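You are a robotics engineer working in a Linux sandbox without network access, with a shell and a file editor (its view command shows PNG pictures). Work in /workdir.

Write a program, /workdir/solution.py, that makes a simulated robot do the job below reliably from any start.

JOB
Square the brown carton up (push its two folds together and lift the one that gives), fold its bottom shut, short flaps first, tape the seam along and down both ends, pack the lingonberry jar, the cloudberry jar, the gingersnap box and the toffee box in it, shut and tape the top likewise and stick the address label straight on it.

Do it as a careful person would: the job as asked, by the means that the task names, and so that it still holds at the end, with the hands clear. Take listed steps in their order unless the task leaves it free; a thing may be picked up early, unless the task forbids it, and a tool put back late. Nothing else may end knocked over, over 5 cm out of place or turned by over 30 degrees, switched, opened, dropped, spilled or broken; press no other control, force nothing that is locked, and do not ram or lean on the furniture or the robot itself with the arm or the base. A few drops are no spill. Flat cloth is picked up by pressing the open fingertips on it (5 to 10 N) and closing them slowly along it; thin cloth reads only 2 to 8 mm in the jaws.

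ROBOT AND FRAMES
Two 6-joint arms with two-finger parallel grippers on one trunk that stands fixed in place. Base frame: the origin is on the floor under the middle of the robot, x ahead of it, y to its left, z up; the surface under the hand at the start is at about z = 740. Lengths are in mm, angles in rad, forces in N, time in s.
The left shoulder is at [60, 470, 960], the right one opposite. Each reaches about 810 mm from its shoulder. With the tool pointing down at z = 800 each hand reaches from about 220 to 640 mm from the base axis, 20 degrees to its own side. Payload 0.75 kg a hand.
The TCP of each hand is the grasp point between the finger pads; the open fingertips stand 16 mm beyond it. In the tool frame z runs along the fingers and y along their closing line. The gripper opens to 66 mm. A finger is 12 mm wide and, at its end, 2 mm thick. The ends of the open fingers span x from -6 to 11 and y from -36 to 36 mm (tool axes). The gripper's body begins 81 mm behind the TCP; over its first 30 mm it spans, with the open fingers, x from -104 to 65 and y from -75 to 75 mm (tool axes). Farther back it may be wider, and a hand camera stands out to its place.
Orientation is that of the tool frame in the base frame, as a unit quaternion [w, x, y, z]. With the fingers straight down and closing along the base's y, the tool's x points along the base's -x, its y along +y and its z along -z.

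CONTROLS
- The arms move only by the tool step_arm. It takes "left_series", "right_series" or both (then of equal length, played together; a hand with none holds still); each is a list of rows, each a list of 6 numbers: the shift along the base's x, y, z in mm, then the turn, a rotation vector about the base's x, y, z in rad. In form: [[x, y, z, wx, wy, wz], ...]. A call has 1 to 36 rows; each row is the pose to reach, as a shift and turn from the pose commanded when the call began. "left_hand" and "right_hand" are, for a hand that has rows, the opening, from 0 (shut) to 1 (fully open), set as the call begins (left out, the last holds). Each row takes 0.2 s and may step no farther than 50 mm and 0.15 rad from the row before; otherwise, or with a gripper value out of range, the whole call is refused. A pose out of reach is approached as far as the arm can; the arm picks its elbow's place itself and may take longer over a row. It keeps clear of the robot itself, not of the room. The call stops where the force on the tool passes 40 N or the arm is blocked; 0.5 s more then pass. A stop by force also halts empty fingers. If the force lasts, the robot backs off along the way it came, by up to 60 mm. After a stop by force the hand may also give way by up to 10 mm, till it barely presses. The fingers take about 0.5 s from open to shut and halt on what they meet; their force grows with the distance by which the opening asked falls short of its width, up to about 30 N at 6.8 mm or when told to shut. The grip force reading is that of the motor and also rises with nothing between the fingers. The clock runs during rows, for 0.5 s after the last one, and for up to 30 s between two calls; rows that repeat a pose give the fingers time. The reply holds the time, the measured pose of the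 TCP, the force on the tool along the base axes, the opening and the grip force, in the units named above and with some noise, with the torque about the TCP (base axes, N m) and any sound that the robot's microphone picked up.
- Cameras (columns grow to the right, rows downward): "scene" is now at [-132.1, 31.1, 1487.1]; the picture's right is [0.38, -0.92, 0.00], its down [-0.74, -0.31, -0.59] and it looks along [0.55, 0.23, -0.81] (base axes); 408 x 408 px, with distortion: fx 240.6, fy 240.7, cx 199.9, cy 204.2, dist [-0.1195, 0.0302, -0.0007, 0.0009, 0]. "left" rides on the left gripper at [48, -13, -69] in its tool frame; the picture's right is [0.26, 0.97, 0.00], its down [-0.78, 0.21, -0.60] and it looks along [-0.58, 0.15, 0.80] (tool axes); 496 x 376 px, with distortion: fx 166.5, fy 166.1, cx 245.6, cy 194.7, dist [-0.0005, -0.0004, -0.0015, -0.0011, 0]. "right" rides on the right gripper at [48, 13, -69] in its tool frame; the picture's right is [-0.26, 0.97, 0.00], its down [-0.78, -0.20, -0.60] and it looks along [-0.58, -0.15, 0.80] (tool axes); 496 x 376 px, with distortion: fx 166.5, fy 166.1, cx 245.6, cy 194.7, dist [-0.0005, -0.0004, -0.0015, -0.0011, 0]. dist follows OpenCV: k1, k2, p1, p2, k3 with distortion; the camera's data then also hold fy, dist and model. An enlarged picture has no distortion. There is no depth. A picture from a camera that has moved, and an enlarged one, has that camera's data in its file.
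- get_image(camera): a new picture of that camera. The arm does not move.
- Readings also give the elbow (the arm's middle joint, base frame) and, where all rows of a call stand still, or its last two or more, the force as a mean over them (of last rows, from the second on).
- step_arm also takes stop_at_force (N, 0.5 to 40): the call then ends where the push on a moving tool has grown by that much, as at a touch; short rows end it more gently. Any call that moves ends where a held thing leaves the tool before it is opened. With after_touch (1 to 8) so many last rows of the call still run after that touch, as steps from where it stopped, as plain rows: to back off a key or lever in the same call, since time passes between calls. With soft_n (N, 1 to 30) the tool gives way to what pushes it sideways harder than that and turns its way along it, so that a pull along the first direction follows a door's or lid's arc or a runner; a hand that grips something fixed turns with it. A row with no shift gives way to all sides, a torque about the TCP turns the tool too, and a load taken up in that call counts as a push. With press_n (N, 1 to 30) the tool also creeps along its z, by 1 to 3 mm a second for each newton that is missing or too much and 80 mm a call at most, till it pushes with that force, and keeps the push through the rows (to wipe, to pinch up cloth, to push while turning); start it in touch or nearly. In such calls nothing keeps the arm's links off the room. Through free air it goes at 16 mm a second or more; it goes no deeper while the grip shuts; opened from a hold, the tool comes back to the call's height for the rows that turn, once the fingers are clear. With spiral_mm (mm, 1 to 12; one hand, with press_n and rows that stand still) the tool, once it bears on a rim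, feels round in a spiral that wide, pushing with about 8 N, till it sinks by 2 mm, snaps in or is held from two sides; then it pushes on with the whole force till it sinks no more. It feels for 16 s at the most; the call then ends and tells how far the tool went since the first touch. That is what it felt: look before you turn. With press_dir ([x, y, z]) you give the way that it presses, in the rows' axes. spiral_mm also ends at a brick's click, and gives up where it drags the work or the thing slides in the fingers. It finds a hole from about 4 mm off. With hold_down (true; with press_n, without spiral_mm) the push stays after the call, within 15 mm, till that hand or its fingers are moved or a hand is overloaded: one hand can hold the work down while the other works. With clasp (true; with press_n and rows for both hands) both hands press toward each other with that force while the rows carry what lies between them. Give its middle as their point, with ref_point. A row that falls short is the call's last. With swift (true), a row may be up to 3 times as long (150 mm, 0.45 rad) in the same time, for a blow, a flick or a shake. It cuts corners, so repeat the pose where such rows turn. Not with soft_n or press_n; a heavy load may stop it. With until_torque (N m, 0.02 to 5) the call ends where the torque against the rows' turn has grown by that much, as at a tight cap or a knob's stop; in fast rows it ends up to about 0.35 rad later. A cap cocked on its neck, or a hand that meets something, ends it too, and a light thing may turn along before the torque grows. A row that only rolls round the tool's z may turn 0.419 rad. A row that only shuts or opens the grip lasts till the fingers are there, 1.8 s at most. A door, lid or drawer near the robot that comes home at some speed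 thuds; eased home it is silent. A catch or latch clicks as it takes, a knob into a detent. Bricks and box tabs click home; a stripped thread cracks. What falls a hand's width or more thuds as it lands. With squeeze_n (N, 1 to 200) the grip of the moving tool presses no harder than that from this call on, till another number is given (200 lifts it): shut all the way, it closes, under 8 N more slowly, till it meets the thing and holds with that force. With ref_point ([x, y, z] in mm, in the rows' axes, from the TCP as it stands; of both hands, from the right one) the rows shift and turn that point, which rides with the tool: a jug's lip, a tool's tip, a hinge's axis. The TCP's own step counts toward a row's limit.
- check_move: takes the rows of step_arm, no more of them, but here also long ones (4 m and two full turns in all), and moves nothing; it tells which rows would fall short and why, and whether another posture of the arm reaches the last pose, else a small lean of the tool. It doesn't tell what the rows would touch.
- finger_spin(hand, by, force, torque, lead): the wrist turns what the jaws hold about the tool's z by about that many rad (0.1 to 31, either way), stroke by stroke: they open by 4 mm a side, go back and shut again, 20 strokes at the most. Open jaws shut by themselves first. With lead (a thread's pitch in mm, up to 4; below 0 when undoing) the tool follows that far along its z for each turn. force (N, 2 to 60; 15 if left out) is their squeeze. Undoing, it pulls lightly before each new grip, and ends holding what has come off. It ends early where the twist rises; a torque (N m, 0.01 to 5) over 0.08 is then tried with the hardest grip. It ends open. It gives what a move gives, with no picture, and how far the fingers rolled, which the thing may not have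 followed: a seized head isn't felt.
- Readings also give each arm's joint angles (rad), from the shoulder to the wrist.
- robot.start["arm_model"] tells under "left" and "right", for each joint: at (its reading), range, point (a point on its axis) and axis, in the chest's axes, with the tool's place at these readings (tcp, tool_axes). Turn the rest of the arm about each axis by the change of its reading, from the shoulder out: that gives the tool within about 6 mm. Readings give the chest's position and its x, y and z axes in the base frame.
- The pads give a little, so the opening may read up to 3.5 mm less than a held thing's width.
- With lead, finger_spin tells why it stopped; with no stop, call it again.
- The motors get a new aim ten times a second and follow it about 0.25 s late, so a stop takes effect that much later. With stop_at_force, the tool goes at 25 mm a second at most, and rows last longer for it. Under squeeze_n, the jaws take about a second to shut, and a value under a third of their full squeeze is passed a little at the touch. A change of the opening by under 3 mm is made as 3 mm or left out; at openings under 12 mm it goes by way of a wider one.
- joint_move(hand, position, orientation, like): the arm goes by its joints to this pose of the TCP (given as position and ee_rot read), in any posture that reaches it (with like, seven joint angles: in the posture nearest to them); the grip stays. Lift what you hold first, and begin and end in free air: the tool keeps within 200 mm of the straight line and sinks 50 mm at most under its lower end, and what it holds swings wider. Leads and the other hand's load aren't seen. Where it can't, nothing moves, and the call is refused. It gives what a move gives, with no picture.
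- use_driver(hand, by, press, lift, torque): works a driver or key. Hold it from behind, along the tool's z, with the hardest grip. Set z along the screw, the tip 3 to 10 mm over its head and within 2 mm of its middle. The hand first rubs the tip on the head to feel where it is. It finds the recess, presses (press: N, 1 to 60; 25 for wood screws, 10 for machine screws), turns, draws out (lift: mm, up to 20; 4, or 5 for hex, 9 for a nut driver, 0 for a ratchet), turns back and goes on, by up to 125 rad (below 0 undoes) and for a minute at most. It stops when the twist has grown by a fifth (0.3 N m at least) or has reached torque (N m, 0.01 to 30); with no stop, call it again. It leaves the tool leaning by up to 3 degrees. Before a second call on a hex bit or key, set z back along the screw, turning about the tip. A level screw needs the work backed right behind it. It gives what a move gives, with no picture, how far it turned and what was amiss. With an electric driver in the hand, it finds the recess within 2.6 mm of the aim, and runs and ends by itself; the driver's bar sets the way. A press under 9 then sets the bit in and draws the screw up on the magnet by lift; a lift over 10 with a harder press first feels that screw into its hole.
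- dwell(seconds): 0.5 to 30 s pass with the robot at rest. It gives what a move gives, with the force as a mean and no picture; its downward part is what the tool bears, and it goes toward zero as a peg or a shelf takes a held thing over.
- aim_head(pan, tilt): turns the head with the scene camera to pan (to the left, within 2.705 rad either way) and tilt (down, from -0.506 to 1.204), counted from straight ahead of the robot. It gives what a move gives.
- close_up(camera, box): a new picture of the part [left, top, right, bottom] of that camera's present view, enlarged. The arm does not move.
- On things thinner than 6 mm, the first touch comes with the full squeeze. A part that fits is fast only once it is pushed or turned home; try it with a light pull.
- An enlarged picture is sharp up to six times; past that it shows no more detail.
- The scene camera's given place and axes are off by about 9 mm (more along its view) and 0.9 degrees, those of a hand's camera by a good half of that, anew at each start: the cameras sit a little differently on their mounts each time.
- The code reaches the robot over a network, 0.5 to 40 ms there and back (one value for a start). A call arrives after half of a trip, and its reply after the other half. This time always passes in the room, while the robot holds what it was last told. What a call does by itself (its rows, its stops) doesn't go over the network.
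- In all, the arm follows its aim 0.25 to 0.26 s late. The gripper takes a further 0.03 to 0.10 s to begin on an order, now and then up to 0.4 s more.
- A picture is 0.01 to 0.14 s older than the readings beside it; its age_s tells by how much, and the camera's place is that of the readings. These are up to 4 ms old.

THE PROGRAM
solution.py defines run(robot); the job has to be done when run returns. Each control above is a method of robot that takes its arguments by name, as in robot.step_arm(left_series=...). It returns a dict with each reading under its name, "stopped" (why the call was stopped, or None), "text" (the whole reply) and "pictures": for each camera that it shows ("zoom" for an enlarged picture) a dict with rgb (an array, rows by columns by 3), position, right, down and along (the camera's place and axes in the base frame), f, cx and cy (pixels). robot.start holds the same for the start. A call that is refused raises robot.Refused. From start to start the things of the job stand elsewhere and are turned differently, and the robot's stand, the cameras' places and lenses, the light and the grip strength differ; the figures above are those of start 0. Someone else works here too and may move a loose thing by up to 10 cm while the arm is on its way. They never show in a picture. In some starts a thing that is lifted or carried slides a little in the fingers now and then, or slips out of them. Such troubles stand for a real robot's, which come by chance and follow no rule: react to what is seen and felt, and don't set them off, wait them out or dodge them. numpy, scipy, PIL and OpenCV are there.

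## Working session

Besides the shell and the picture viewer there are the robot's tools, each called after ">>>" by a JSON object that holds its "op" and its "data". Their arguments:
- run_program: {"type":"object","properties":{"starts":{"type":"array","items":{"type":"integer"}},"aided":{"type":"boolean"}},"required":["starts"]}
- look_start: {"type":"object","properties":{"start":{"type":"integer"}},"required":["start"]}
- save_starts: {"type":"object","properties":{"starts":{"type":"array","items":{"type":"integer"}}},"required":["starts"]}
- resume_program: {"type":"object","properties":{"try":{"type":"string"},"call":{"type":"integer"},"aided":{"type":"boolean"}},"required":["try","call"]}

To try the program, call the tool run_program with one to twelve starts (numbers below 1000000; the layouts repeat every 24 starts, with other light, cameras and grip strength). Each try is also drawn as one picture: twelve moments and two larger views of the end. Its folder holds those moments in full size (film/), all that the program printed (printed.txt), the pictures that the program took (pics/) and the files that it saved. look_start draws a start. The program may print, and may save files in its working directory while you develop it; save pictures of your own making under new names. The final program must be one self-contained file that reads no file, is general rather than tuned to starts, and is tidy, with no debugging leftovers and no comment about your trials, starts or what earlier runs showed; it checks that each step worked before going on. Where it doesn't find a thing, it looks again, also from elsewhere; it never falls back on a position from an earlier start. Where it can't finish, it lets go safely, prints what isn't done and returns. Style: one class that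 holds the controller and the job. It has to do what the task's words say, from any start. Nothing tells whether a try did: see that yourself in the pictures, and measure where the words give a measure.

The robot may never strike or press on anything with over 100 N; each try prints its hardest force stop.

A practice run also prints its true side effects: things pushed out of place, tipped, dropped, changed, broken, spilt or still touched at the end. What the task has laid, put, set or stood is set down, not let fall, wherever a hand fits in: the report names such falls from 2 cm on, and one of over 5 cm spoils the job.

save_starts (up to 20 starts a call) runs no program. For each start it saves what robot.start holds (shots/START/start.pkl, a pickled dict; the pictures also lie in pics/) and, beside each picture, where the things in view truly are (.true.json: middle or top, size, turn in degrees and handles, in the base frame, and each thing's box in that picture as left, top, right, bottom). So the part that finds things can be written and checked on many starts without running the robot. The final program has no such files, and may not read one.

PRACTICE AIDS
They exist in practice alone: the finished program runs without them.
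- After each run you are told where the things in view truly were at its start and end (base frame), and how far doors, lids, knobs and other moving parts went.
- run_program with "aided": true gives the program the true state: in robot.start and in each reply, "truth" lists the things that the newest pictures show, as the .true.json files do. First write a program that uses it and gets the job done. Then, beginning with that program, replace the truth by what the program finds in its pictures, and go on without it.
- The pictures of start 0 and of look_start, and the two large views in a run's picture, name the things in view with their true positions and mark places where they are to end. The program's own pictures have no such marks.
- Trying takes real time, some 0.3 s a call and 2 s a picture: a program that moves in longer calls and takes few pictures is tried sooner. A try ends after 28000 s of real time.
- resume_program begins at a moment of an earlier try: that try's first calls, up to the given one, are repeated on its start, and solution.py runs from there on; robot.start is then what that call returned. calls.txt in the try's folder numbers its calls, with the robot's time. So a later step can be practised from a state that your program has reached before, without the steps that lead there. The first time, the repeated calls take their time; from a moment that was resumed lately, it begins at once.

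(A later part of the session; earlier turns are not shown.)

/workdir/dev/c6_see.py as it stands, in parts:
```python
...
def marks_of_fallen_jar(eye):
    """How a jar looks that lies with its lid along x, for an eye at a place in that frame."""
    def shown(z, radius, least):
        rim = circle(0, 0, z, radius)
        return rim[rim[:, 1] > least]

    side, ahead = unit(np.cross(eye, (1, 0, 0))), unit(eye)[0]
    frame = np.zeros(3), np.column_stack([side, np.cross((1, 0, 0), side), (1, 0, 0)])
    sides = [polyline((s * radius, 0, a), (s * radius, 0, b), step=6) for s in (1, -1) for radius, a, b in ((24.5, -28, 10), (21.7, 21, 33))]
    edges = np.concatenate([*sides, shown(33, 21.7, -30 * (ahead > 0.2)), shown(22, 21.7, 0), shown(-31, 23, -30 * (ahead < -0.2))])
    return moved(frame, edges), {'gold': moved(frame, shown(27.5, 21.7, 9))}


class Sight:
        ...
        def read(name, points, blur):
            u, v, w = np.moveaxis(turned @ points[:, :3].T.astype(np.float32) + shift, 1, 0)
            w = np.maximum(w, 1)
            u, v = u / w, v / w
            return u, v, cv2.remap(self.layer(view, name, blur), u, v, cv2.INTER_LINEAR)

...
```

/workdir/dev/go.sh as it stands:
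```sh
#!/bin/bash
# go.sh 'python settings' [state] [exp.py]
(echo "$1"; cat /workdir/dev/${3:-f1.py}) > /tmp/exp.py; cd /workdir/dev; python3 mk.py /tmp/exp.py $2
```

```bash
cd /workdir/dev; cat c7_fit.py; sed -n 1,685p c5_job.py | head -380
```

```text
def changed(carton, floor=None, **parts):
    """The carton at another place, with another lean or with other flap angles."""
    floor, new = floor or carton['floor'], {**carton, **parts}
    place = (*floor[0][:2], yaw_of(floor))
    remade = lying_carton(*place, new['lean']) if new['top'] is None else standing_carton(*place, new['top'], lean=new['lean'])
    return {**new, 'floor': remade['floor'], 'frame': remade['frame']}


def carton_edges(carton, like=None, only=None):
    """Points on the carton's edges, or on those of one upper flap. Which folds show is judged by the carton `like`."""
    like, edges = like or carton, []
    for (side, part), (middle, axes, (x, _, z)) in carton_panels(carton).items():
        k, way = SIDES.index(side), 1 if part == 'upper' else -1
        if only not in (None, (side, part)) or (part == 'lower' and like['lower'][k] > 80):
            continue
        if part == 'wall':
            own = [polyline((x + 2.5, -0.5, -z), (x + 2.5, -0.5, z), step=7.3)]
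            own += [polyline((-x, -0.5, w * (z + 1.5)), (x, -0.5, w * (z + 1.5)), step=8.3)
                    for w, end in ((1, 'upper'), (-1, 'lower')) if abs(like[end][k]) > 20]
        elif part == 'upper' and min(like['upper']) > 75:
            continue
        else:
            own = [polyline((-x, 0, way * z), (x, 0, way * z), step=7.3)] + [polyline((u, 0, -z), (u, 0, z), step=10.3) for u in (-x, x)]
        edges.append(moved((middle + CARD / 2 * UP, axes), np.concatenate(own)))
    return np.concatenate(edges or [np.zeros((0, 6))])


def hanging_label(slope, sag):
    """Points on the edges of the label that hangs from its pinched end."""
    steps = [10 * ry(slope + sag * (1 - rest**2))[:, 0] for rest in np.arange(0.95, 0, -0.1)]
    spine, side = np.cumsum([(-LABEL_PINCH, 0, 0), (LABEL_PINCH, 0, 0), *steps], axis=0), vec(0, LABEL[0] / 2, 0)
    return polyline(*(spine + side), *(spine - side)[::-1], spine[0] + side, step=7.3)


def sheets(carton):
    """The carton's panels, thinned so that they don't hide their own edges."""
    return [(middle, axes, vec(half[0] - 1, 0.6, half[2] - 1.5)) for middle, axes, half in carton_boxes(carton)]


class Fit:
    def screens(self, *without):
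        """What may hide something from the head: the robot and the things on the table."""
        arms = [(m, r, half + 6) for h in HANDS for m, r, half in self.arm_boxes(h, self.joints(h))]
        return (arms + [block((-300, -900, 0), (186, 900, 790))]
                + [b for name in (*ITEMS, 'gun', 'label') if name not in without for b in self.world.get(name, ())])

    def polish(self, sights, edges_at, spread, stiffness=0.5):
        """Vary some numbers from zero by about their spread, till the edges that they give fit each (view, which
        edges it shows) best: the score and the numbers."""
        edges = [edges_at(values) for values in np.vstack([0 * spread, np.diag(spread)])]
        random, mean, scatter = np.random.default_rng(0), 0 * spread, np.eye(len(spread))
        parts = []
        for view, shown in sights:
            pixels = np.array([project(view, e[shown, :3]) for e in edges])
            du, dv = (project(view, edges[0][shown, :3] + edges[0][shown, 3:]) - pixels[0]).T
            parts.append((view, pixels[0], pixels[1:] - pixels[0], np.column_stack([du * du - dv * dv, 2 * du * dv]) / (du * du + dv * dv + 1e-9)[:, None]))
        for blur in (2.7, 2.0, 1.4, 1.4, 1.0, 1.0, 0.7):
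            tries = random.multivariate_normal(mean, scatter, 500)
            fits = np.hstack([(cv2.remap(self.layer(view, 'edges', blur), (pixels + np.tensordot(tries, slopes, 1)).astype(np.float32), None,
                                         cv2.INTER_LINEAR) * ways).sum(axis=2).clip(-0.2, 1) for view, pixels, slopes, ways in parts])
            best = np.argsort(stiffness * (tries**2).sum(axis=1) - fits.sum(axis=1))[:50]
            mean, scatter = tries[best].mean(axis=0), 1.5 * np.cov(tries[best].T)
        return fits[best].mean(), mean * spread

    def flap_angle(self, view, carton, k, screens):
        """The angle of an upper flap. The farther it is from the carton's, the plainer it has to show,
        and what shows in line with its crease counts half."""
        def fit(angle):
            bent = {**carton, 'upper': np.where(np.arange(4) == k, angle, carton['upper'])}
            edges = carton_edges(bent, {**carton, 'upper': np.zeros(4)}, (SIDES[k], 'upper'))
            edges = edges[~hidden(eye, edges[:, :3], screens + sheets(bent))]
            edges = np.r_[edges, edges[np.abs((edges[:, :3] - eye) @ across) > 8]]
            slides = np.outer((-3, 0, 3), carton_panels(bent)[SIDES[k], 'upper'][1][:, 2])
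            gain = len(edges) and len(edges) / 2 * (self.likeness(view, (edges, {}), slides, np.eye(3)[None], 5).max() - 0.25)
            return gain - min(abs(angle - carton['upper'][k]) / 8, 7)

        eye, (middle, axes, half) = view['position'], carton_panels(carton)[SIDES[k], 'wall']
        across = unit(np.cross(axes[:, 0], middle + half[2] * UP - eye))
        return max(np.arange(-84, 110, 2.0), key=fit)

    def fit_carton(self, view, carton, reach, swing, flaps, screens):
        """Bring a guess of the carton, and of the upper flaps named, to agree with a view: the score and the carton."""
        def shown(edges):
            return ~hidden(view['position'], edges[:, :3], screens + sheets(carton))

        def varied(values):
            return changed(carton, within(carton['floor'], (vec(*values[:2], 0), rz(values[2]))),
                           lean=carton['lean'] + values[3], upper=carton['upper'] + values[4:])

        edges = carton_edges(carton)
        marks = moved(relative(carton['floor'], (np.zeros(3), np.eye(3))), edges[shown(edges)]), {}
        carton = changed(carton, self.align([(view, marks)], carton['floor'], reach, swing)[1])
        for size in (1.0, 0.6):
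            score, values = self.polish([(view, shown(carton_edges(carton)))], lambda v: carton_edges(varied(v), carton),
                                        size * vec(6, 4, 2, 4, 4, 4, 4, 4))
            carton = varied(values)
            for k in flaps if size == 1 else ():
                carton['upper'][k] = self.flap_angle(view, carton, k, screens)
        return score, carton

class Job:
    # ------------------------------------------------------- what steps share

    def pick(self, what, ways, grips, touch=(), without=(), **options):
        """The way with the most room for a step: its key, its paths and the postures in which it begins."""
        room, key, paths, tracks = self.choose(ways, self.obstacles('carton', *without), list(touch), openings=for_both(grips), **options)
        if room < -8:
            raise Failed(f'there is no room to {what}')
        return key, paths, {h: t[0] for h, t in tracks.items()}

    def begin(self, starts, opening):
        """Bring hands to where a step begins; a hand that has no part in it waits aside."""
        self.park(*[h for h in HANDS if h not in starts])
        self.travel(starts, {h: for_both(opening)[h] for h in starts})

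    def go_to_carton(self, starts, opening):
        self.begin(starts, opening)
        self.confirm_carton()

    def leave_carton(self, expected, *others, flaps=()):
        self.set_carton(expected)
        self.park(*HANDS)
        self.see_carton(*others, flaps=flaps)

    def work(self, poses, **options):
        """Follow poses that are given in the carton's floor frame."""
        self.follow(on_floor(self.carton, poses), **options)

    def press(self, poses, stride, **options):
        """The same where the hands may be held up; says whether they may still press harder."""
        went = self.play(self.trace(on_floor(self.carton, poses), stride), **options)
        return went and max(np.linalg.norm(self.reading[h + '_ft_force']) for h in poses[0]) < 33

    def rise(self, hands, by, stride=12):
        self.follow({h: [raised(self.aimed(h), by)] for h in hands}, stride=stride)

    def across(self):
        """From the left fingertips to the right ones."""
        return np.subtract(*[position + axes @ TOE for position, axes in map(self.pose, HANDS[::-1])])

    def reach_across(self):
        return np.linalg.norm(self.across())

    def come_down(self, hand, name, pose):
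        """Lower the open hand round a thing, looking on the way whether it is still there; gives the pose reached."""
        shift = self.confirm(name, hand)
        self.follow({hand: [raised((pose[0] + shift, pose[1]), 36)]})
        self.settle(hand, within=2.5)
        pose = pose[0] + self.confirm(name, hand, shift), pose[1]
        self.follow({hand: [raised(pose, 33), pose]}, stride=8)
        if self.lag(hand)[2] < -12:
            raise Failed(f'the hand has come down on the {name}')
        return pose

    def touch_down(self, poses):
        """Lower the hands to about these poses, till they bear on something; gives how far each then is above its pose."""
        def pressing(hand):
            return vec(-self.lag(hand)[2] / 3.5, self.reading[hand + '_ft_force'][2] / 9)

        self.work([lifted(poses, 22)])
        self.work([lifted(poses, 7)], stride=4, rest=1)
        free, loose = {h: pressing(h) for h in poses}, list(poses)
        for height in np.arange(5, -18, -2):
            self.work([{h: raised(poses[h], height) for h in loose}], rest=1)
            loose = [h for h in loose if (pressing(h) - free[h]).max() < 1]
            if not loose:
                return {h: self.pose(h)[0][2] - TABLE - poses[h][0][2] for h in poses}
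        raise Failed('a hand finds nothing to bear on')

    # ---------------------------------------------------------- squaring it up

    def squaring(self):
        """Where the flat carton is to be squared up, and how far it is shoved meanwhile."""
        if 'flat' not in self.places:
            self.places['flat'] = self.squaring_place(self.carton)[1]
        if self.places['flat'] is None:
            raise Failed('there is no room to square the carton up')
        return self.places['flat']

    def drag(self):
        goal = self.squaring()[0]
        _, paths, starts = self.pick('drag the carton', self.drag_ways(self.carton, goal), 66)
        self.go_to_carton(starts, 66)
        level = self.touch_down({h: relative(self.carton['floor'], path[1]) for h, path in paths.items()})
        self.follow({h: [raised(pose, level[h] - 1.5) for pose in path[2:]] for h, path in paths.items()}, stride=7, press_n=8, press_dir=[0, 0, -1])
        self.rise(paths, 65)
        for hand in paths:
            self.take_in(hand, 1.0)
        self.leave_carton(goal, self.carton)

    def square_up(self):
        before, lean = self.carton, self.carton['lean']
        shove = self.squaring()[1] if lean < FLAT else 0
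        keys, paths, starts = self.pick('square the carton up', self.square_ways(self.carton, shove), 0)
        self.go_to_carton(starts, 0)
        if lean >= FLAT:
            self.touch_down({'left': raised(relative(self.carton['floor'], paths['left'][1]), -1)})
            self.follow({'right': paths['right'][1:2]})
        elif self.lift_fold(shove, keys, (7.8, 6.5, 9.0)[self.tries['square_up', None] % 3 - 1]):
            lean = 60
        else:
            return self.leave_carton(before, *leaning(before))
        self.bend_over(shove, keys, lean)
        self.leave_carton(squared(before, shove), *leaning(before))

    def lift_fold(self, shove, keys, height):
        """Push the flat carton's folds together, the right one at this height, and lift it; says whether it came up."""
        def at(lean, squeeze, sink=2.5):
            return {h: raised(self.at_fold(h, lean, squeeze, shove, *keys[h]), level[h] - sink * (h == 'left')) for h in HANDS}

        level = dict.fromkeys(HANDS, 0.0)
        level = self.touch_down({h: raised(pose, -(pose[0] + pose[1] @ HEEL)[2]) for h, pose in at(2, -12).items()})
        lean = math.degrees((height - 2) / 140)
        self.work([at(lean, -12)], stride=1)
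        self.settle('right', within=0.7)
        self.work([{'left': at(lean, 0)['left']}], stride=4)
        self.slack['left'] *= 0.3       # its joints' friction holds the left hand, and would add to the force that is read
        pressed, flat = 0.0, None
        for squeeze in range(5, 56, 3):
            gentle = self.press([at(lean + 0.24 * max(0.0, pressed - 5), squeeze)], 4, rest=1)
            pressed = self.reach_across() - 340 + squeeze
            if pressed > 8:
                flat = flat or self.reach_across()
                if self.reach_across() < flat - 3:
                    break
                if pressed > 40 or not gentle:
                    self.call('dwell', seconds=3)
                    break
        self.press([at(22, 0.7 * squeeze), at(35, 0.35 * squeeze)], 6)
        if self.has_opened():
            self.work([at(48, 4), at(60, 2, 0)], stride=6)
            return True
        if self.reach_across() > 334:
            self.press([at(22, 0.4 * squeeze), at(4, 0.4 * squeeze), at(4, -14)], 6)
        else:
            self.rise(['right'], 30)
            self.work([at(45, -12)], stride=6)
        self.rise(HANDS, 60)
        return False

    def bend_over(self, shove, keys, lean):
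        """Take the carton well past square, so that it is about square when it has sprung back."""
        def at(*leans):
            return [{h: self.at_fold(h, a, 2 * (a < 85), shove, *keys[h]) for h in HANDS} for a in leans]

        self.work(at(*[a for a in (20, 35, 48, 60, 70, 80, 88, 95, 102, 110, 120) if a > min(lean, 119)]), stride=6)
        for lean in (130, 138, 146):
            if not self.press(at(lean), 6):
                break
        self.work(at(lean - 12, 110, 100, 89), stride=8)
        self.work([{h: (p + vec(SIDE[h] * 14, 0, 6), r) for h, (p, r) in at(88)[0].items()}])

    # ------------------------------------------------------ carrying the carton

    def workplace(self):
        """The carton as it is to stand while its next end is shut."""
        top = UPRIGHT if BOTTOM_UP in self.taped else BOTTOM_UP
        if top not in self.places:
            self.places[top] = self.working_place(top)[1]
        if self.places[top] is None:
            raise Failed('there is no room to work on the carton')
        return self.places[top]

    def turn(self, goal):
        before = self.carton
        _, paths, starts = self.pick('turn the carton', self.turn_ways(before, goal), 0)
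        self.go_to_carton(starts, 0)
        self.follow({h: p[1:2] for h, p in paths.items()}, stride=12)
        self.settle(*HANDS)
        self.follow({h: p[2:] for h, p in paths.items()}, stride=6, swing=0.05)
        self.rise(HANDS, 60)
        self.leave_carton(goal, before)

    def stand_up(self):
        """One move toward the workplace: straight there, or first up on its end, or first round to where that can be done."""
        before, goal = self.carton, self.workplace()
        if before['top'] is None and min(self.carrying_room(before, goal), self.room_for(self.pinch_ways(before, goal), 30, 0)) < 6:
            top = goal['top']
            room, goal = self.standing_place(before, top)
            turned = self.turning_place(before, top, room + 2)[1] if room < 2 else None
            if turned:
                return self.turn(turned)
            if goal is None:
                raise Failed('there is no room to stand the carton up')
        _, paths, starts = self.pick('carry the carton', self.pinch_ways(before, goal), 30)
        (hand, path), = paths.items()
        self.go_to_carton(starts, 30)
        self.aimed_at = [changed(goal, lean=90 if self.taped and before['top'] is None else before['lean'], upper=before['upper'].copy())]
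        self.settle(hand)
        self.follow({hand: path[1:2]}, stride=8)
        self.grip({hand: 0})
        self.follow({hand: path[2:-2]}, stride=15)
        self.follow({hand: path[-2:-1]}, stride=4)
        self.grip({hand: 30})
        self.follow({hand: path[-1:]}, stride=12)
        self.leave_carton(*self.aimed_at, before)

    def roll_over(self):
        """Take the carton between both hands and roll it a quarter turn."""
        before, goal = self.carton, self.lying_place(self.carton)[1]
        if goal is None:
            raise Failed('there is no room to turn the carton over')
        _, paths, starts = self.pick('clasp the carton', self.clasp_ways(before, goal), CLASPING, kink=0.4)
        self.go_to_carton(starts, CLASPING)
        self.aimed_at = [changed(goal, lean=before['lean'])]
        self.follow({h: p[1:2] for h, p in paths.items()})
        self.settle(*HANDS)
        self.follow({h: p[2:3] for h, p in paths.items()}, stride=4)
        shift = dict.fromkeys(HANDS, 0.0)
        for k, part in ((2, 0.5), *zip(range(2, 13), [1] * 11)):
            axis, lags = unit(self.across()), {h: self.lag(h) - shift[h] for h in HANDS}
            if k > 2 or part == 1:
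                shift = {h: shift[h] + 0.6 * (lags[h] - axis * (axis @ (lags[h] - lags[OTHER[h]])) / 2) for h in HANDS}
            self.push = {h: (TIP * UP, -SIDE[h] * part * 11 * axis @ p[k][1]) for h, p in paths.items()}
            self.follow({h: [(p[k][0] + shift[h], p[k][1])] for h, p in paths.items()}, stride=8, swing=0.06, rest=2 * (k == 2))
            self.note_clasp(paths, k)
            if self.reach_across() < 2 * END - 16:
                break
        self.bear(dict.fromkeys(HANDS))
        axis = unit(self.across())
        self.follow({h: [(self.aimed(h)[0] + SIDE[h] * 22 * axis, self.aimed(h)[1])] for h in HANDS}, stride=6)
        self.rise(HANDS, 50)
        self.leave_carton(*self.aimed_at, before)

    # ---------------------------------------------------------------- the flaps

    def with_flaps(self, angle, flaps):
        return {**self.carton, 'upper': np.where(np.isin(np.arange(4), flaps), angle, self.carton['upper'])}

    def fold_short_flaps(self):
        def at(*angles):
            return [{h: self.at_short_flap(h, top, a, *keys[h]) for h in HANDS} for a in angles]

        top = self.carton['top']
        keys, _, starts = self.pick('fold the short flaps', self.short_flap_ways(self.carton), 66)
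        self.go_to_carton(starts, 66)
        self.work(at(-25))
        self.work(at(*range(-15, 121, 15)), stride=10)
        self.work(at(135, 145, 155, 163) if top == BOTTOM_UP else at(135, 144), stride=4)
        self.call('dwell', seconds=4)
        self.work(at(125, 105, 80, 50), stride=12)
        self.rise(HANDS, 50)
        self.leave_carton(self.with_flaps(90 if top == BOTTOM_UP else 80, SHORT), flaps=SHORT)

    def fold_long_flaps(self):
        empty = self.carton['top'] == BOTTOM_UP
        (first, side, *_), paths, starts = self.pick('fold a long flap', self.first_flap_ways(self.carton), 50, carton_boxes(self.carton, *SIDES))
        second = OTHER[first]
        self.go_to_carton(starts, {first: ASTRIDE * empty, second: 30 if empty else 66})
        self.follow({h: p[1:2] for h, p in paths.items()}, stride=10)
        if empty:
            self.grip({second: 0})
        self.follow({first: paths[first][2:]}, stride=8)
        self.bear({first: -22 * UP})
        if empty:
            self.grip({second: 30})
        self.follow({second: paths[second][:1]}, stride=12)
        self.set_carton(self.with_flaps(90, [1 + side]))
        _, path, starts = self.pick('fold the other long flap', self.long_flap_ways(self.carton, second, -side), 0,
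                                    self.arm_boxes(first, self.aim[first]), enough=10)
        paths.update(path)
        self.travel(starts, {second: 0})
        self.follow({second: paths[second][1:]}, stride=8)
        self.bear({second: -13 * UP})
        self.bear(dict.fromkeys(HANDS))
        self.follow({h: [p[-1], p[-2], p[-4], raised(p[-5], 10), raised(p[-5], 50)] for h, p in paths.items()}, stride=12)
        self.leave_carton(self.with_flaps(48, LONG), flaps=LONG)

    def splay(self):
        def at(*angles):
            return [{h: self.at_long_flap(h, UPRIGHT, a, 55, *keys[h], True) for h in HANDS} for a in angles]

        keys, _, starts = self.pick('bend the long flaps out', self.splay_ways(self.carton), 0)
        self.go_to_carton(starts, 0)
        self.work(at(20, *range(0, -111, -22)), stride=8)
        self.call('dwell', seconds=4)
        self.work(at(-85, -60, -35), stride=10)
        self.rise(HANDS, 60)
        self.leave_carton(self.with_flaps(SPLAYED[0], LONG), flaps=LONG)

    # ------------------------------------------------------------------- taping

    def take_gun(self):
        self.see('gun')
        _, paths, starts = self.pick('take the tape gun', self.gun_ways(self.things['gun']), 45, without=('gun',), bends={'right': 1}, enough=5)
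        self.begin(starts, 45)
        path = paths['right']
        self.come_down('right', 'gun', path[1])
        self.grip({'right': 0}, 5)
        if abs(self.width('right') - HANDLE) > 4:
            raise Failed('the hand has not got the tape gun by its handle')
        self.places.setdefault('gun', self.things['gun'])
        self.follow({'right': path[2:-1]}, stride=10, swing=0.06)
        del self.world['gun']
        self.set_grasp(GUN_GRASP)
        self.opening['right'] = HANDLE
        self.follow({'right': path[-1:]}, stride=12)

    def hang_gun(self):
        """A gun that has swivelled swings back where it hangs from fingers that point a little upward."""
        ways = ((None, {'right': [(vec(x, -400, z), tool(heading, -22)) for z in (1100, 1105)]}) for heading in (80, 60, 100) for x in (420, 480))
        self.travel(self.pick('let the tape gun hang', ways, HANDLE, bends={'right': 1})[2], pace=0.6)
        self.call('dwell', seconds=3)
        self.see_grasp()

    def put_gun_back(self):
        """It is laid down the way it was taken up, so that its nose is on the table before the hand gets steep."""
        def way():
            self.see_grasp()
            if swivel_of(self.grasp) > 30:
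                self.hang_gun()
            return self.pick('put the tape gun back', self.gun_ways_back(self.places['gun']), 45, bends={'right': 1}, held={'right': []}, enough=5)

        self.travel(way()[2], pace=0.6)
        place, paths, starts = way()
        self.travel(starts, pace=0.6)
        path = paths['right']
        self.follow({'right': path[1:2]}, stride=10)
        self.set_grasp(None)
        self.set_thing('gun', place)
        self.follow({'right': path[2:-1]}, stride=8, swing=0.06)
        self.grip({'right': 45}, 4)
        self.follow({'right': path[-1:]}, stride=12)
        self.park('right')
        self.see('gun')

    def tidy_gun(self):
        self.take_gun()
        self.put_gun_back()

    def roller(self):
        """The roller's middle in the carton's floor frame, as the arm's readings have it."""
        return relative(self.carton['floor'], within(within(self.pose('right'), self.grasp), (ROLLER, np.eye(3))))[0]

    def guide(self, *stations, force=0.0, **options):
        """Take the roller through stations (way, lean, off), pressing it on with about this force, and keep it to the seam.
        Pressed on, the gun swivels in the jaws till the roller lies flat, which then runs in line with the TCP."""
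        poses = [self.at_seam(self.grasp, self.carton['top'], *s, self.steer, self.tilt) for s in stations]
        normal = outline(self.carton['top'], stations[-1][0])[1]
        self.push['right'] = self.grasp[0] + self.grasp[1] @ ROLLER, -force * normal @ poses[-1][1]
        self.work([{'right': pose} for pose in poses], **options)
        stray = relative(self.carton['floor'], self.pose('right'))[0][1] - poses[-1][0][1] + self.steer if force > 6 else self.roller()[1]
        self.steer = np.clip(self.steer - 0.8 * stray, -12, 12)
        if self.width('right') < HANDLE - 8:
            raise Failed('the tape gun has slipped out')

    def stick(self, way, lean, most):
        """Press the roller on till the tape is heard to take, or with the most force: the force, and whether it was heard."""
        self.guide((way, lean, 8), stride=10, rest=1)
        self.guide((way, lean, 0), stride=3, rest=1)
        taken = 'rip' in self.heard()
        for force in np.arange(2.5, most + 0.1, 2.5):
            self.guide((way, lean, 0), force=force, rest=2)
            if 'rip' in self.heard() or (taken and force >= 5):
                return force, True
        return most, False

    def roll_on(self, force, *stations):
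        """Roll the tape on through stations (way, lean), pressing harder where it isn't heard to run."""
        silent = 0
        for station in stations:
            self.guide((*station, 0), force=force, stride=6)
            silent = 0 if 'rip' in self.heard() else silent + 1
            if silent > 1:
                raise Failed('the tape does not run')
            force += 4 * silent
        return force

    def hold_down(self, hold, opening):
        """The left fingers come down to both sides of the gap between the long flaps, and press them shut."""
        (x, y, *axes), top, flaps = hold, self.carton['top'], self.carton['upper'][::2]
        gap, clear = 35 * (sin(flaps[0]) - sin(flaps[1])), max(10, 70 * cos(min(flaps)))
        above, *way = [self.on_top(top, z, x, y + aside, *axes) for z, aside in ((clear + 18, gap), (clear - 2, gap), (clear / 2, gap), (-5, 0))]
        self.travel({'left': self.posture('left', within(self.carton['floor'], above))}, {'left': opening})
        self.work([{'left': pose} for pose in way], stride=9)
        self.bear({'left': -20 * UP})

    def let_go(self):
        self.bear({'left': None})
```

```bash
cd /workdir/dev; sed -n 381,685p c5_job.py
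```

```text
        self.rise(['left'], 40, 9)
        self.set_carton(self.with_flaps(90, LONG + SHORT))
        self.park('left')

    def tape(self):
        """One strip: up the right end, along the seam and down the left end, while the left hand holds the carton."""
        before, top, shut = self.carton, self.carton['top'], self.with_flaps(90, LONG + SHORT)
        self.take_gun()
        self.see_grasp()
        (lean, hold), _, starts = self.pick('tape the right end', self.first_end_ways(shut, self.grasp), {'left': 66, 'right': HANDLE},
                                            carton_boxes(shut), bends=TAPING)
        self.travel({'right': starts['right']}, pace=0.6)
        self.confirm_carton()
        self.hold_down(hold, 66)
        self.see_grasp(True)
        self.steer = self.tilt = 0.0
        force, taken = self.stick(FIRST, lean, 15)
        if not taken:
            self.guide((FIRST, lean, 25), stride=8)
            raise Failed('the tape does not take')
        self.guide((FIRST - 12, lean, 0), force=force + 2, stride=6)
        self.guide((FIRST - 14, lean, 8), (112, lean, 14), stride=6)
        self.stick(130, lean, 12.5)
        self.guide((128, lean, 12), (110, 0.7 * lean, 16), (92, -10, 16), stride=8)
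        force = self.roll_on(self.stick(92, -10, 20)[0] + 5, (68, -5), (44, 0), (20, 0))
        self.let_go()
        self.roll_on(force, (-3, 5), (-26, 10), (-49, 10), (-72, 10), (-95, 10))
        _, lean, self.tilt, hold = self.last_end_way(self.carton, self.grasp, self.obstacles('carton'))
        self.steer = 0.0
        self.guide((-95, 15, 11), (-111, 35, 12), (-125, 78, 12), (-134, 78, 12), stride=7)
        self.hold_down(hold, HOLDING)
        self.see_grasp()
        with contextlib.suppress(Failed):       # how far down the tape has come is seen afterwards
            self.roll_on(self.stick(-134, 78, 15)[0] + 2.5, (-151, (78 + lean) / 2), (LAST, lean))
        self.guide((LAST, lean, 16), stride=5)
        self.let_go()
        self.work([{'right': self.cutting(self.grasp, top)}], stride=10)
        self.put_gun_back()
        self.see_carton(before, flaps=LONG)
        if self.is_taped():
            self.taped.add(top)

    # ------------------------------------------------------------------ packing

    def take_item(self, hand, name, dips):
        """Lift an item; gives the dip at which the hand holds it."""
        room, dip, paths, tracks = self.item_room(hand, name, self.things[name], dips, rolls=ROLLS[:3] if hand == 'left' else (0,))
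        if room < -8:
            raise Failed(f'there is no room to take the {name}')
        rolled = abs(paths[hand][1][1][2, 1])
        self.begin({hand: tracks[hand][0]}, min(66, SIZES[name][1] + GAPE + 25 * rolled))
        self.lift_item(hand, name, paths[hand][1], self.item_in_hand(name, dip))
        return dip

    def lift_item(self, hand, name, pose, bulk):
        on = self.come_down(hand, name, pose)
        above = raised(on, 75)
        self.grip({hand: 0}, 6, squeeze_n=200 if 'jar' in name else 9)
        if not self.has_item(hand, name):
            raise Failed(f'the hand has not got the {name}')
        self.opening[hand] = SIZES[name][1]
        del self.world[name]
        self.load[hand], self.held[hand] = (name, self.things[name], [above, on]), bulk
        self.follow({hand: [above]}, stride=10)

    def has_item(self, hand, name):
        """A jar is held by its lid, and a box may be held aslant or lie on its side."""
        least, most = (-12, 4) if 'jar' in name else (-14, 13)
        return least < self.width(hand) - SIZES[name][1] < most

    def set_item(self, hand, name, frame, path, packing=False):
        self.travel({hand: inverse(hand, *path[0], 1)[0]}, pace=0.8)
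        if packing:
            self.confirm_carton()
        if not self.has_item(hand, name):
            raise Failed(f'the {name} has slipped out')
        self.follow({hand: path[1:-1] + [raised(path[-1], 12)]}, stride=12)
        if packing and self.lag(hand)[2] < -16 and self.tries['pack', name] < 7:
            self.follow({hand: path[-2::-1]}, stride=10)
            raise Failed(f'the {name} does not go down into the carton')
        self.settle(hand)
        self.follow({hand: path[-1:]}, stride=4)
        self.grip({hand: min(66, max(SIZES[name][1], self.width(hand)) + 10)}, 4, squeeze_n=200)
        self.held[hand], self.load[hand] = [], None
        self.follow({hand: path[-2::-1]}, stride=10)
        self.set_thing(name, (frame[0], rz(yaw_of(frame))))
        self.note_set(hand, name)

    def left_dips(self, name):
        """The most room that the left hand has to take an item, and the dips that leave it enough."""
        rooms = {dip: self.item_room('left', name, self.things[name], [dip], rolls=ROLLS[:3])[0] for dip in DIPS}
        return max(rooms.values()), [dip for dip, room in rooms.items() if room >= min(3, max(rooms.values()) - 1)]

    def shift_item(self, name, place, dips):
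        if place is None:
            raise Failed(f'there is no room to set the {name} down')
        _, dip, paths, _ = self.item_room('left', name, place, dips)
        self.take_item('left', name, [dip])
        self.set_item('left', name, place, paths['left'])
        self.park('left')

    def draw_out(self, name, place):
        """Slide a box to a place nearby, between the open fingers."""
        _, _, paths, tracks = self.item_room('left', name, self.things[name], DIPS, rolls=ROLLS)
        self.begin({'left': tracks['left'][0]}, 66)
        position, axes = self.come_down('left', name, paths['left'][1])
        shift = place[0] - self.things[name][0]
        self.follow({'left': [(position + shift + beyond * unit(shift), axes) for beyond in (6, 0)]}, stride=5)
        self.rise(['left'], 75, 10)
        self.set_thing(name, place)
        self.park('left')

    def right_jar(self, name):
        """Take a jar that has fallen over by its belly, and set it down upright."""
        choice = self.righting_way(name)[1]
        if choice is None:
            raise Failed(f'there is no room to stand the {name} up')
        hand, dip, roll, place = choice
        (_, first), (_, last) = self.belly_ways(hand, [within(self.things[name], (np.zeros(3), ry(90))), place], dip, roll)
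        self.begin({hand: inverse(hand, *first[hand][0], 1)[0]}, 66)
        self.lift_item(hand, name, first[hand][1], item_boxes(name, relative(last[hand][1], place)))
        self.set_item(hand, name, place, last[hand])
        self.fallen.discard(name)
        self.park(hand)

    def set_aside(self, name):
        self.see(name)
        if name in self.fallen:
            return self.right_jar(name)
        dips = self.left_dips(name)[1]
        self.shift_item(name, self.spare_place(name, dips)[1], dips)

    def unpacked(self):
        """The items that are still to go in: the boxes first, and from right to left."""
        return sorted(set(ITEMS) - set(self.packed), key=lambda name: ('jar' in name, self.things[name][0][1]))

    def pack(self):
        """Put the next item in, or pass it on to where the right hand can take it, or free it from what hems it in."""
        name, *rest = self.unpacked()
        self.see(name)
        if name in self.fallen:
            return self.right_jar(name)
        ways, frame = self.ways_in(name), self.things[name]
        right = self.item_room('right', name, frame, ways)[0]
        if right < 3:
            left, dips = self.left_dips(name)
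            near = sorted((other for other in rest if np.linalg.norm(self.things[other][0] - frame[0]) < 110), key=lambda other: 'box' in other)
            if 'box' in name and max(left, right) < 1:
                room, place = self.drawn_place(name)
                if min(room, self.item_room('left', name, frame, DIPS, rolls=ROLLS)[0]) > max(left + 2, right + 2, 1 if near else -8):
                    return self.draw_out(name, place)
            room, place = self.passing_place(name, dips, ways)
            if near and max(right, min(left, room)) < (1 if 'jar' in near[0] else -3):
                return self.set_aside(near[0])
            if min(left, room) > right + 2 and self.tries['pack', name] < 6:
                return self.shift_item(name, place, dips)
        self.set_item('right', name, *ways[self.take_item('right', name, ways)], packing=True)
        view = self.look_by('right')
        self.park('right')
        if self.is_packed(name, view):
            self.packed.append(name)
        self.see_carton()
        if len(self.packed) == len(ITEMS):
            self.world = {k: v for k, v in self.world.items() if k not in ITEMS}

    # ---------------------------------------------------------------- labelling

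    def label(self):
        self.see('label')
        ways = dict(self.peel_ways(self.things['label']))
        rooms = {key: self.room_for(self.laying_way(key), 0, -50) for key in ways}
        key, paths, starts = self.pick('take the label', [way for way in ways.items() if rooms[way[0]] >= min(-3, max(rooms.values()))], 20,
                                       self.world['label'] + self.world['carton'], ('label',))
        path = paths['left']
        self.begin(starts, 20)
        self.confirm('label')
        self.follow({'left': path[1:2]})
        self.settle('left')
        self.follow({'left': path[2:3]}, stride=6)
        self.grip({'left': 0}, 5)
        self.follow({'left': path[3:]}, stride=6)
        self.travel(self.pick('lay the label on', self.laying_way(key), 0)[2], pace=0.6)
        if not self.feeder_is_bare():
            raise Failed('the label has stayed on the feeder')
        slip = self.see_label_slip(key)
        try:
            self.confirm_carton()
        except Failed:
            self.see_carton()
        self.lay_label(self.laying_way(key, *slip)[0][1]['left'])
        self.labelled = self.find_label()

    def lay_label(self, path):
        """The right hand holds the label while the left one lets go, and then pats and wipes it on."""
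        def on(x, z=0.0):
            return {'right': raised(self.on_label(x, skew, dip), z)}

        skew, dip = self.pick('wipe the label', self.wipe_ways(), 44, carton_boxes(self.carton))[0]
        self.follow({'left': path[1:2]})
        self.settle('left')
        for part in (path[2:4], path[4:6], path[6:9]):
            self.follow({'left': part}, stride=5)
        self.travel({'right': self.posture('right', within(self.carton['floor'], on(30, 40)['right']))}, {'right': 44})
        self.work([on(30, 2), on(30, -7)], stride=6)
        self.grip({'left': 13})
        self.follow({'left': path[9:]}, stride=5)
        self.work([on(30, 12)])
        self.park('left')
        for x in range(48, -49, -16):
            self.work([on(x, 10), on(x, -2)], stride=6)
            self.bear({'right': -10 * UP})
            self.push.clear()
            self.work([on(x, 10)], stride=6)
        self.work([on(-48, 22), on(50, 22)], grips={'right': 6})
        self.work([on(50, -4), on(-52, -4), on(-52, 30)], stride=6)
        self.leave_carton(self.carton)

    # ------------------------------------------------------------------ the job

    def init_job(self):
        self.carton, self.aimed_at, self.places, self.load = None, [], {}, dict.fromkeys(HANDS)
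        self.taped, self.packed, self.fallen, self.labelled = set(), [], set(), False
        self.steer = self.tilt = 0.0
        self.tries = collections.Counter()

    def astray(self, place, step):
        """Whether the carton is too far from a place; the more often it was taken there, the less exact it has to be."""
        off, tries = relative(self.carton['floor'], place['floor']), self.tries[step, self.carton['top']]
        return tries < 4 and (np.linalg.norm(off[0]) > 14 + 7 * tries or abs(yaw_of(off)) > 5 + 2 * tries)

    def next_step(self):
        """What the carton, as it was last seen, needs next."""
        top, lean, flaps = (self.carton[k] for k in ('top', 'lean', 'upper'))
        if top is None:
            if lean < FLAT and self.astray(self.squaring()[0], 'drag'):
                return self.drag
            return self.square_up if lean < 74 else self.stand_up
        if top in self.taped:
            off = relative(self.places['gun'], self.things['gun'])
            if (np.linalg.norm(off[0]) > 38 or abs(yaw_of(off)) > 22) and self.tries['tidy_gun', top] < 2:
                return self.tidy_gun
            return self.roll_over if top == BOTTOM_UP else self.label
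        if not self.packed and np.abs(flaps).max() < 25 and self.astray(self.workplace(), 'stand_up'):
            return self.stand_up
        if top == UPRIGHT and len(self.packed) < len(ITEMS):
            return self.splay if max(flaps[::2]) > -35 and not self.packed else self.pack
        if min(flaps[::2]) > (34 if self.tries['fold_long_flaps', top] < 2 else 25):
            return self.tape
        return self.fold_short_flaps if min(flaps[1::2]) < 62 else self.fold_long_flaps

    def let_everything_go(self):
        """After a mishap: put down what the hands carry, take them off the carton and bring them aside."""
        self.push.clear()
        if self.grasp is not None and self.width('right') < HANDLE - 8:
            self.set_grasp(None)
        for hand in HANDS:
            if self.load[hand] and not self.has_item(hand, self.load[hand][0]):
                self.held[hand], self.load[hand] = [], None
            if not self.held[hand]:
                self.grip({hand: np.clip(self.width(hand) + 16, 30, 66)}, squeeze_n=200)
        for hand in HANDS:
            with contextlib.suppress(Failed):
                self.rise([hand], 30)
                self.rise([hand], 50)
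        self.park(*[h for h in HANDS if not self.held[h]])
        if self.grasp is not None:
            self.put_gun_back()
        for hand in HANDS:
            if self.load[hand]:
                self.set_item(hand, *self.load[hand])
        self.park(*HANDS)

    def do_job(self):
        mishaps = 0
        while not self.labelled:
            try:
                step, self.aimed_at = self.next_step(), []
                key = step.__name__, self.unpacked()[0] if step == self.pack else self.carton['top']
                self.tries[key] += 1
                if self.tries[key] > (8 if step == self.pack else 6):
                    break
                step()
            except (Failed, self.robot.Refused) as mishap:
                print(f'Mishap: {mishap}.')
                mishaps += 1
                self.let_everything_go()
                if mishaps > 10:
                    break
                self.take_stock()

    def undone(self):
        steps = {'square the carton up': self.taped or (self.carton and self.carton['lean'] > 74), 'shut and tape the bottom': BOTTOM_UP in self.taped,
                 **{f'pack the {name}': name in self.packed for name in ITEMS},
                 'shut and tape the top': UPRIGHT in self.taped, 'stick the label on': self.labelled}
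        return [step for step, done in steps.items() if not done]

    def run(self):
        try:
            self.get_ready()
            self.do_job()
        except (Failed, self.robot.Refused) as mishap:
            print(f'Giving up: {mishap}.')
            with contextlib.suppress(Failed, self.robot.Refused):
                self.let_everything_go()
        print('Not done: ' + ', '.join(self.undone()) + '.' if self.undone() else 'The carton is packed, taped and labelled.')
```

```bash
cd /workdir/dev; cat e.sh; grep -n "belly_ways\|righting_way" -A14 c4_shape.py | head -60; python3 - <<'E'
import re
s=open('c6_see.py').read()
s=s.replace("shown(-31, 23, -30 * (ahead < -0.2))","shown(-28, 23, -30 * (ahead < -0.2))")
open('c6_see.py','w').write(s)
E
./go.sh 'MISHAPS=4' >/dev/null; timeout 500 python3 z18.py | head -8
```

```text
#!/bin/bash
cd /workdir/dev; (echo "from ed import *"; cat) | python3 -
386:    def belly_ways(hand, frames, dip, roll):
387-        """Down onto a jar, or onto its place, with the jaws round its belly; the dip counts for a jar that stands."""
388-        for frame in frames:
389-            pose = within(frame, (vec(0, 0, -2), tool(0, dip, roll)))
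390-            yield frame, {hand: [raised(pose, 80), raised(pose, 3)]}
391-
392-    def packing_ways(self, name, dip):
393-        """The jars go in the middle, and the boxes at the ends, where the hand has to lean inward with them."""
394-        half, end = SIZES[name] / 2, 1 - 2 * (len(self.packed) % 2)
395-        for heading in (90, -90):
396-            if 'jar' in name:
397-                frames = [(vec(0, y * end, 5 + half[2]), rz(heading)) for y in (32, 30)]
398-            else:
399-                frames = [within((vec(x * end, y * np.sign(heading), 8), ry(-lean * end)), (vec(end * half[1], 0, half[2]), rz(heading)))
400-                          for x, lean in ((42, 22), (39, 22), (41, 26), (38, 18)) for y in (60 - half[0], 50 - half[0])]
--
576:    def righting_way(self, name):
577-        """How a fallen jar can be taken and stood up: the room, and the hand with its dip and roll and the jar's new frame."""
578-        def room(choice, frame, beat):
579-            hand, dip, roll, _ = choice
580:            return self.choose(self.belly_ways(hand, [frame], dip, roll), self.obstacles(name), [], 6, beat, openings={hand: 66}, bends={hand: 1})[0]
581-
582-        position, axes = self.things[name]
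583-        lying, best = (position, axes @ ry(90)), (-8.0, None)
584-        spots = sorted(itertools.product(range(260, 501, 40), range(-300, 501, 40)), key=lambda p: math.dist(p, (350, position[1])))
585-        places = list(itertools.islice(self.free_places(name, spots, 35), 8))
586-        for hand, (dip, roll) in itertools.product(HANDS, ((35, 0), (45, 0), (55, 0), (50, 180), (27, 0), (60, 180), (20, 0))):
587-            first = room((hand, dip, roll, None), lying, best[0])
588-            if best[0] < 6 and first > best[0] + 1.5:
589-                choices = ((hand, dip, roll, (p, rz(bearing(p - shoulder_of(hand)) + yaw))) for p, _ in places for yaw in (0, 45, -45, 180))
590-                found = self.best_of(choices, [lambda c, b: min(first, room(c, c[3], b))], min(6, first), best[0])
591-                best = found if found[1] else best
592-        return best
593-
594-    def drawn_place(self, name):
431 [ 318.  382. 1059.] [('0.42', array([418., 414., 774.]), 28), ('0.42', array([418., 414., 774.]), 29), ('0.42', array([418., 414., 774.]), 30), ('0.36', array([417., 414., 774.]), 35)] [421.7, 413.0, 773.0] 1.2
  edges 0.38345760107040405 [[0.3499999940395355, -0.009999999776482582, 0.07000000029802322], [0.2800000011920929, -0.05999999865889549, 0.11999999731779099], [0.17000000178813934, -0.07000000029802322, 0.12999999523162842], [-0.20000000298023224, 0.019999999552965164, 0.3799999952316284], [-0.30000001192092896, 0.05000000074505806, 0.4099999964237213], [-0.4699999988079071, 0.11999999731779099, 0.5], [-0.3499999940395355, 0.12999999523162842, 0.41999998688697815]]
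433 [ 369.  368. 1061.] [('0.43', array([419., 414., 774.]), 26), ('0.42', array([419., 415., 774.]), 26), ('0.42', array([419., 414., 774.]), 24), ('0.37', array([425., 409., 766.]), 41)] [421.7, 413.0, 773.0] 1.3
  edges 0.36989229917526245 [[0.28999999165534973, -0.05999999865889549, 0.019999999552965164], [0.23000000417232513, -0.10999999940395355, 0.019999999552965164], [0.10999999940395355, -0.10999999940395355, 0.10999999940395355], [-0.25999999046325684, -0.009999999776482582, 0.3199999928474426], [-0.550000011920929, 0.029999999329447746, 0.47999998927116394], [-0.7200000286102295, 0.14000000059604645, 0.550000011920929], [-0.699999988079071, 0.1599999964237213, 0.5199999809265137]]
435 [ 377.  573. 1061.] [('0.21', array([386., 601., 766.]), -146), ('0.20', array([505., 559., 766.]), 177), ('0.19', array([491., 554., 766.]), -91), ('0.19', array([385., 594., 766.]), 34)] [421.7, 413.0, 773.0] 1.8
  edges 0.26360034942626953 [[0.10999999940395355, -0.019999999552965164, -0.009999999776482582], [0.09000000357627869, -0.019999999552965164, -0.0], [0.2800000011920929, -0.05999999865889549, -0.09000000357627869], [0.029999999329447746, -0.07999999821186066, -0.15000000596046448], [0.019999999552965164, -0.09000000357627869, -0.15000000596046448], [-0.0, -0.09000000357627869, -0.15000000596046448], [-0.019999999552965164, -0.07999999821186066, -0.15000000596046448]]
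(np.float64(6.4253126040133415), ('left', 35, 0, (array([380., 380., 781.]), array([[ 0.9, -0.5,  0. ],
       [ 0.5,  0.9,  0. ],
```

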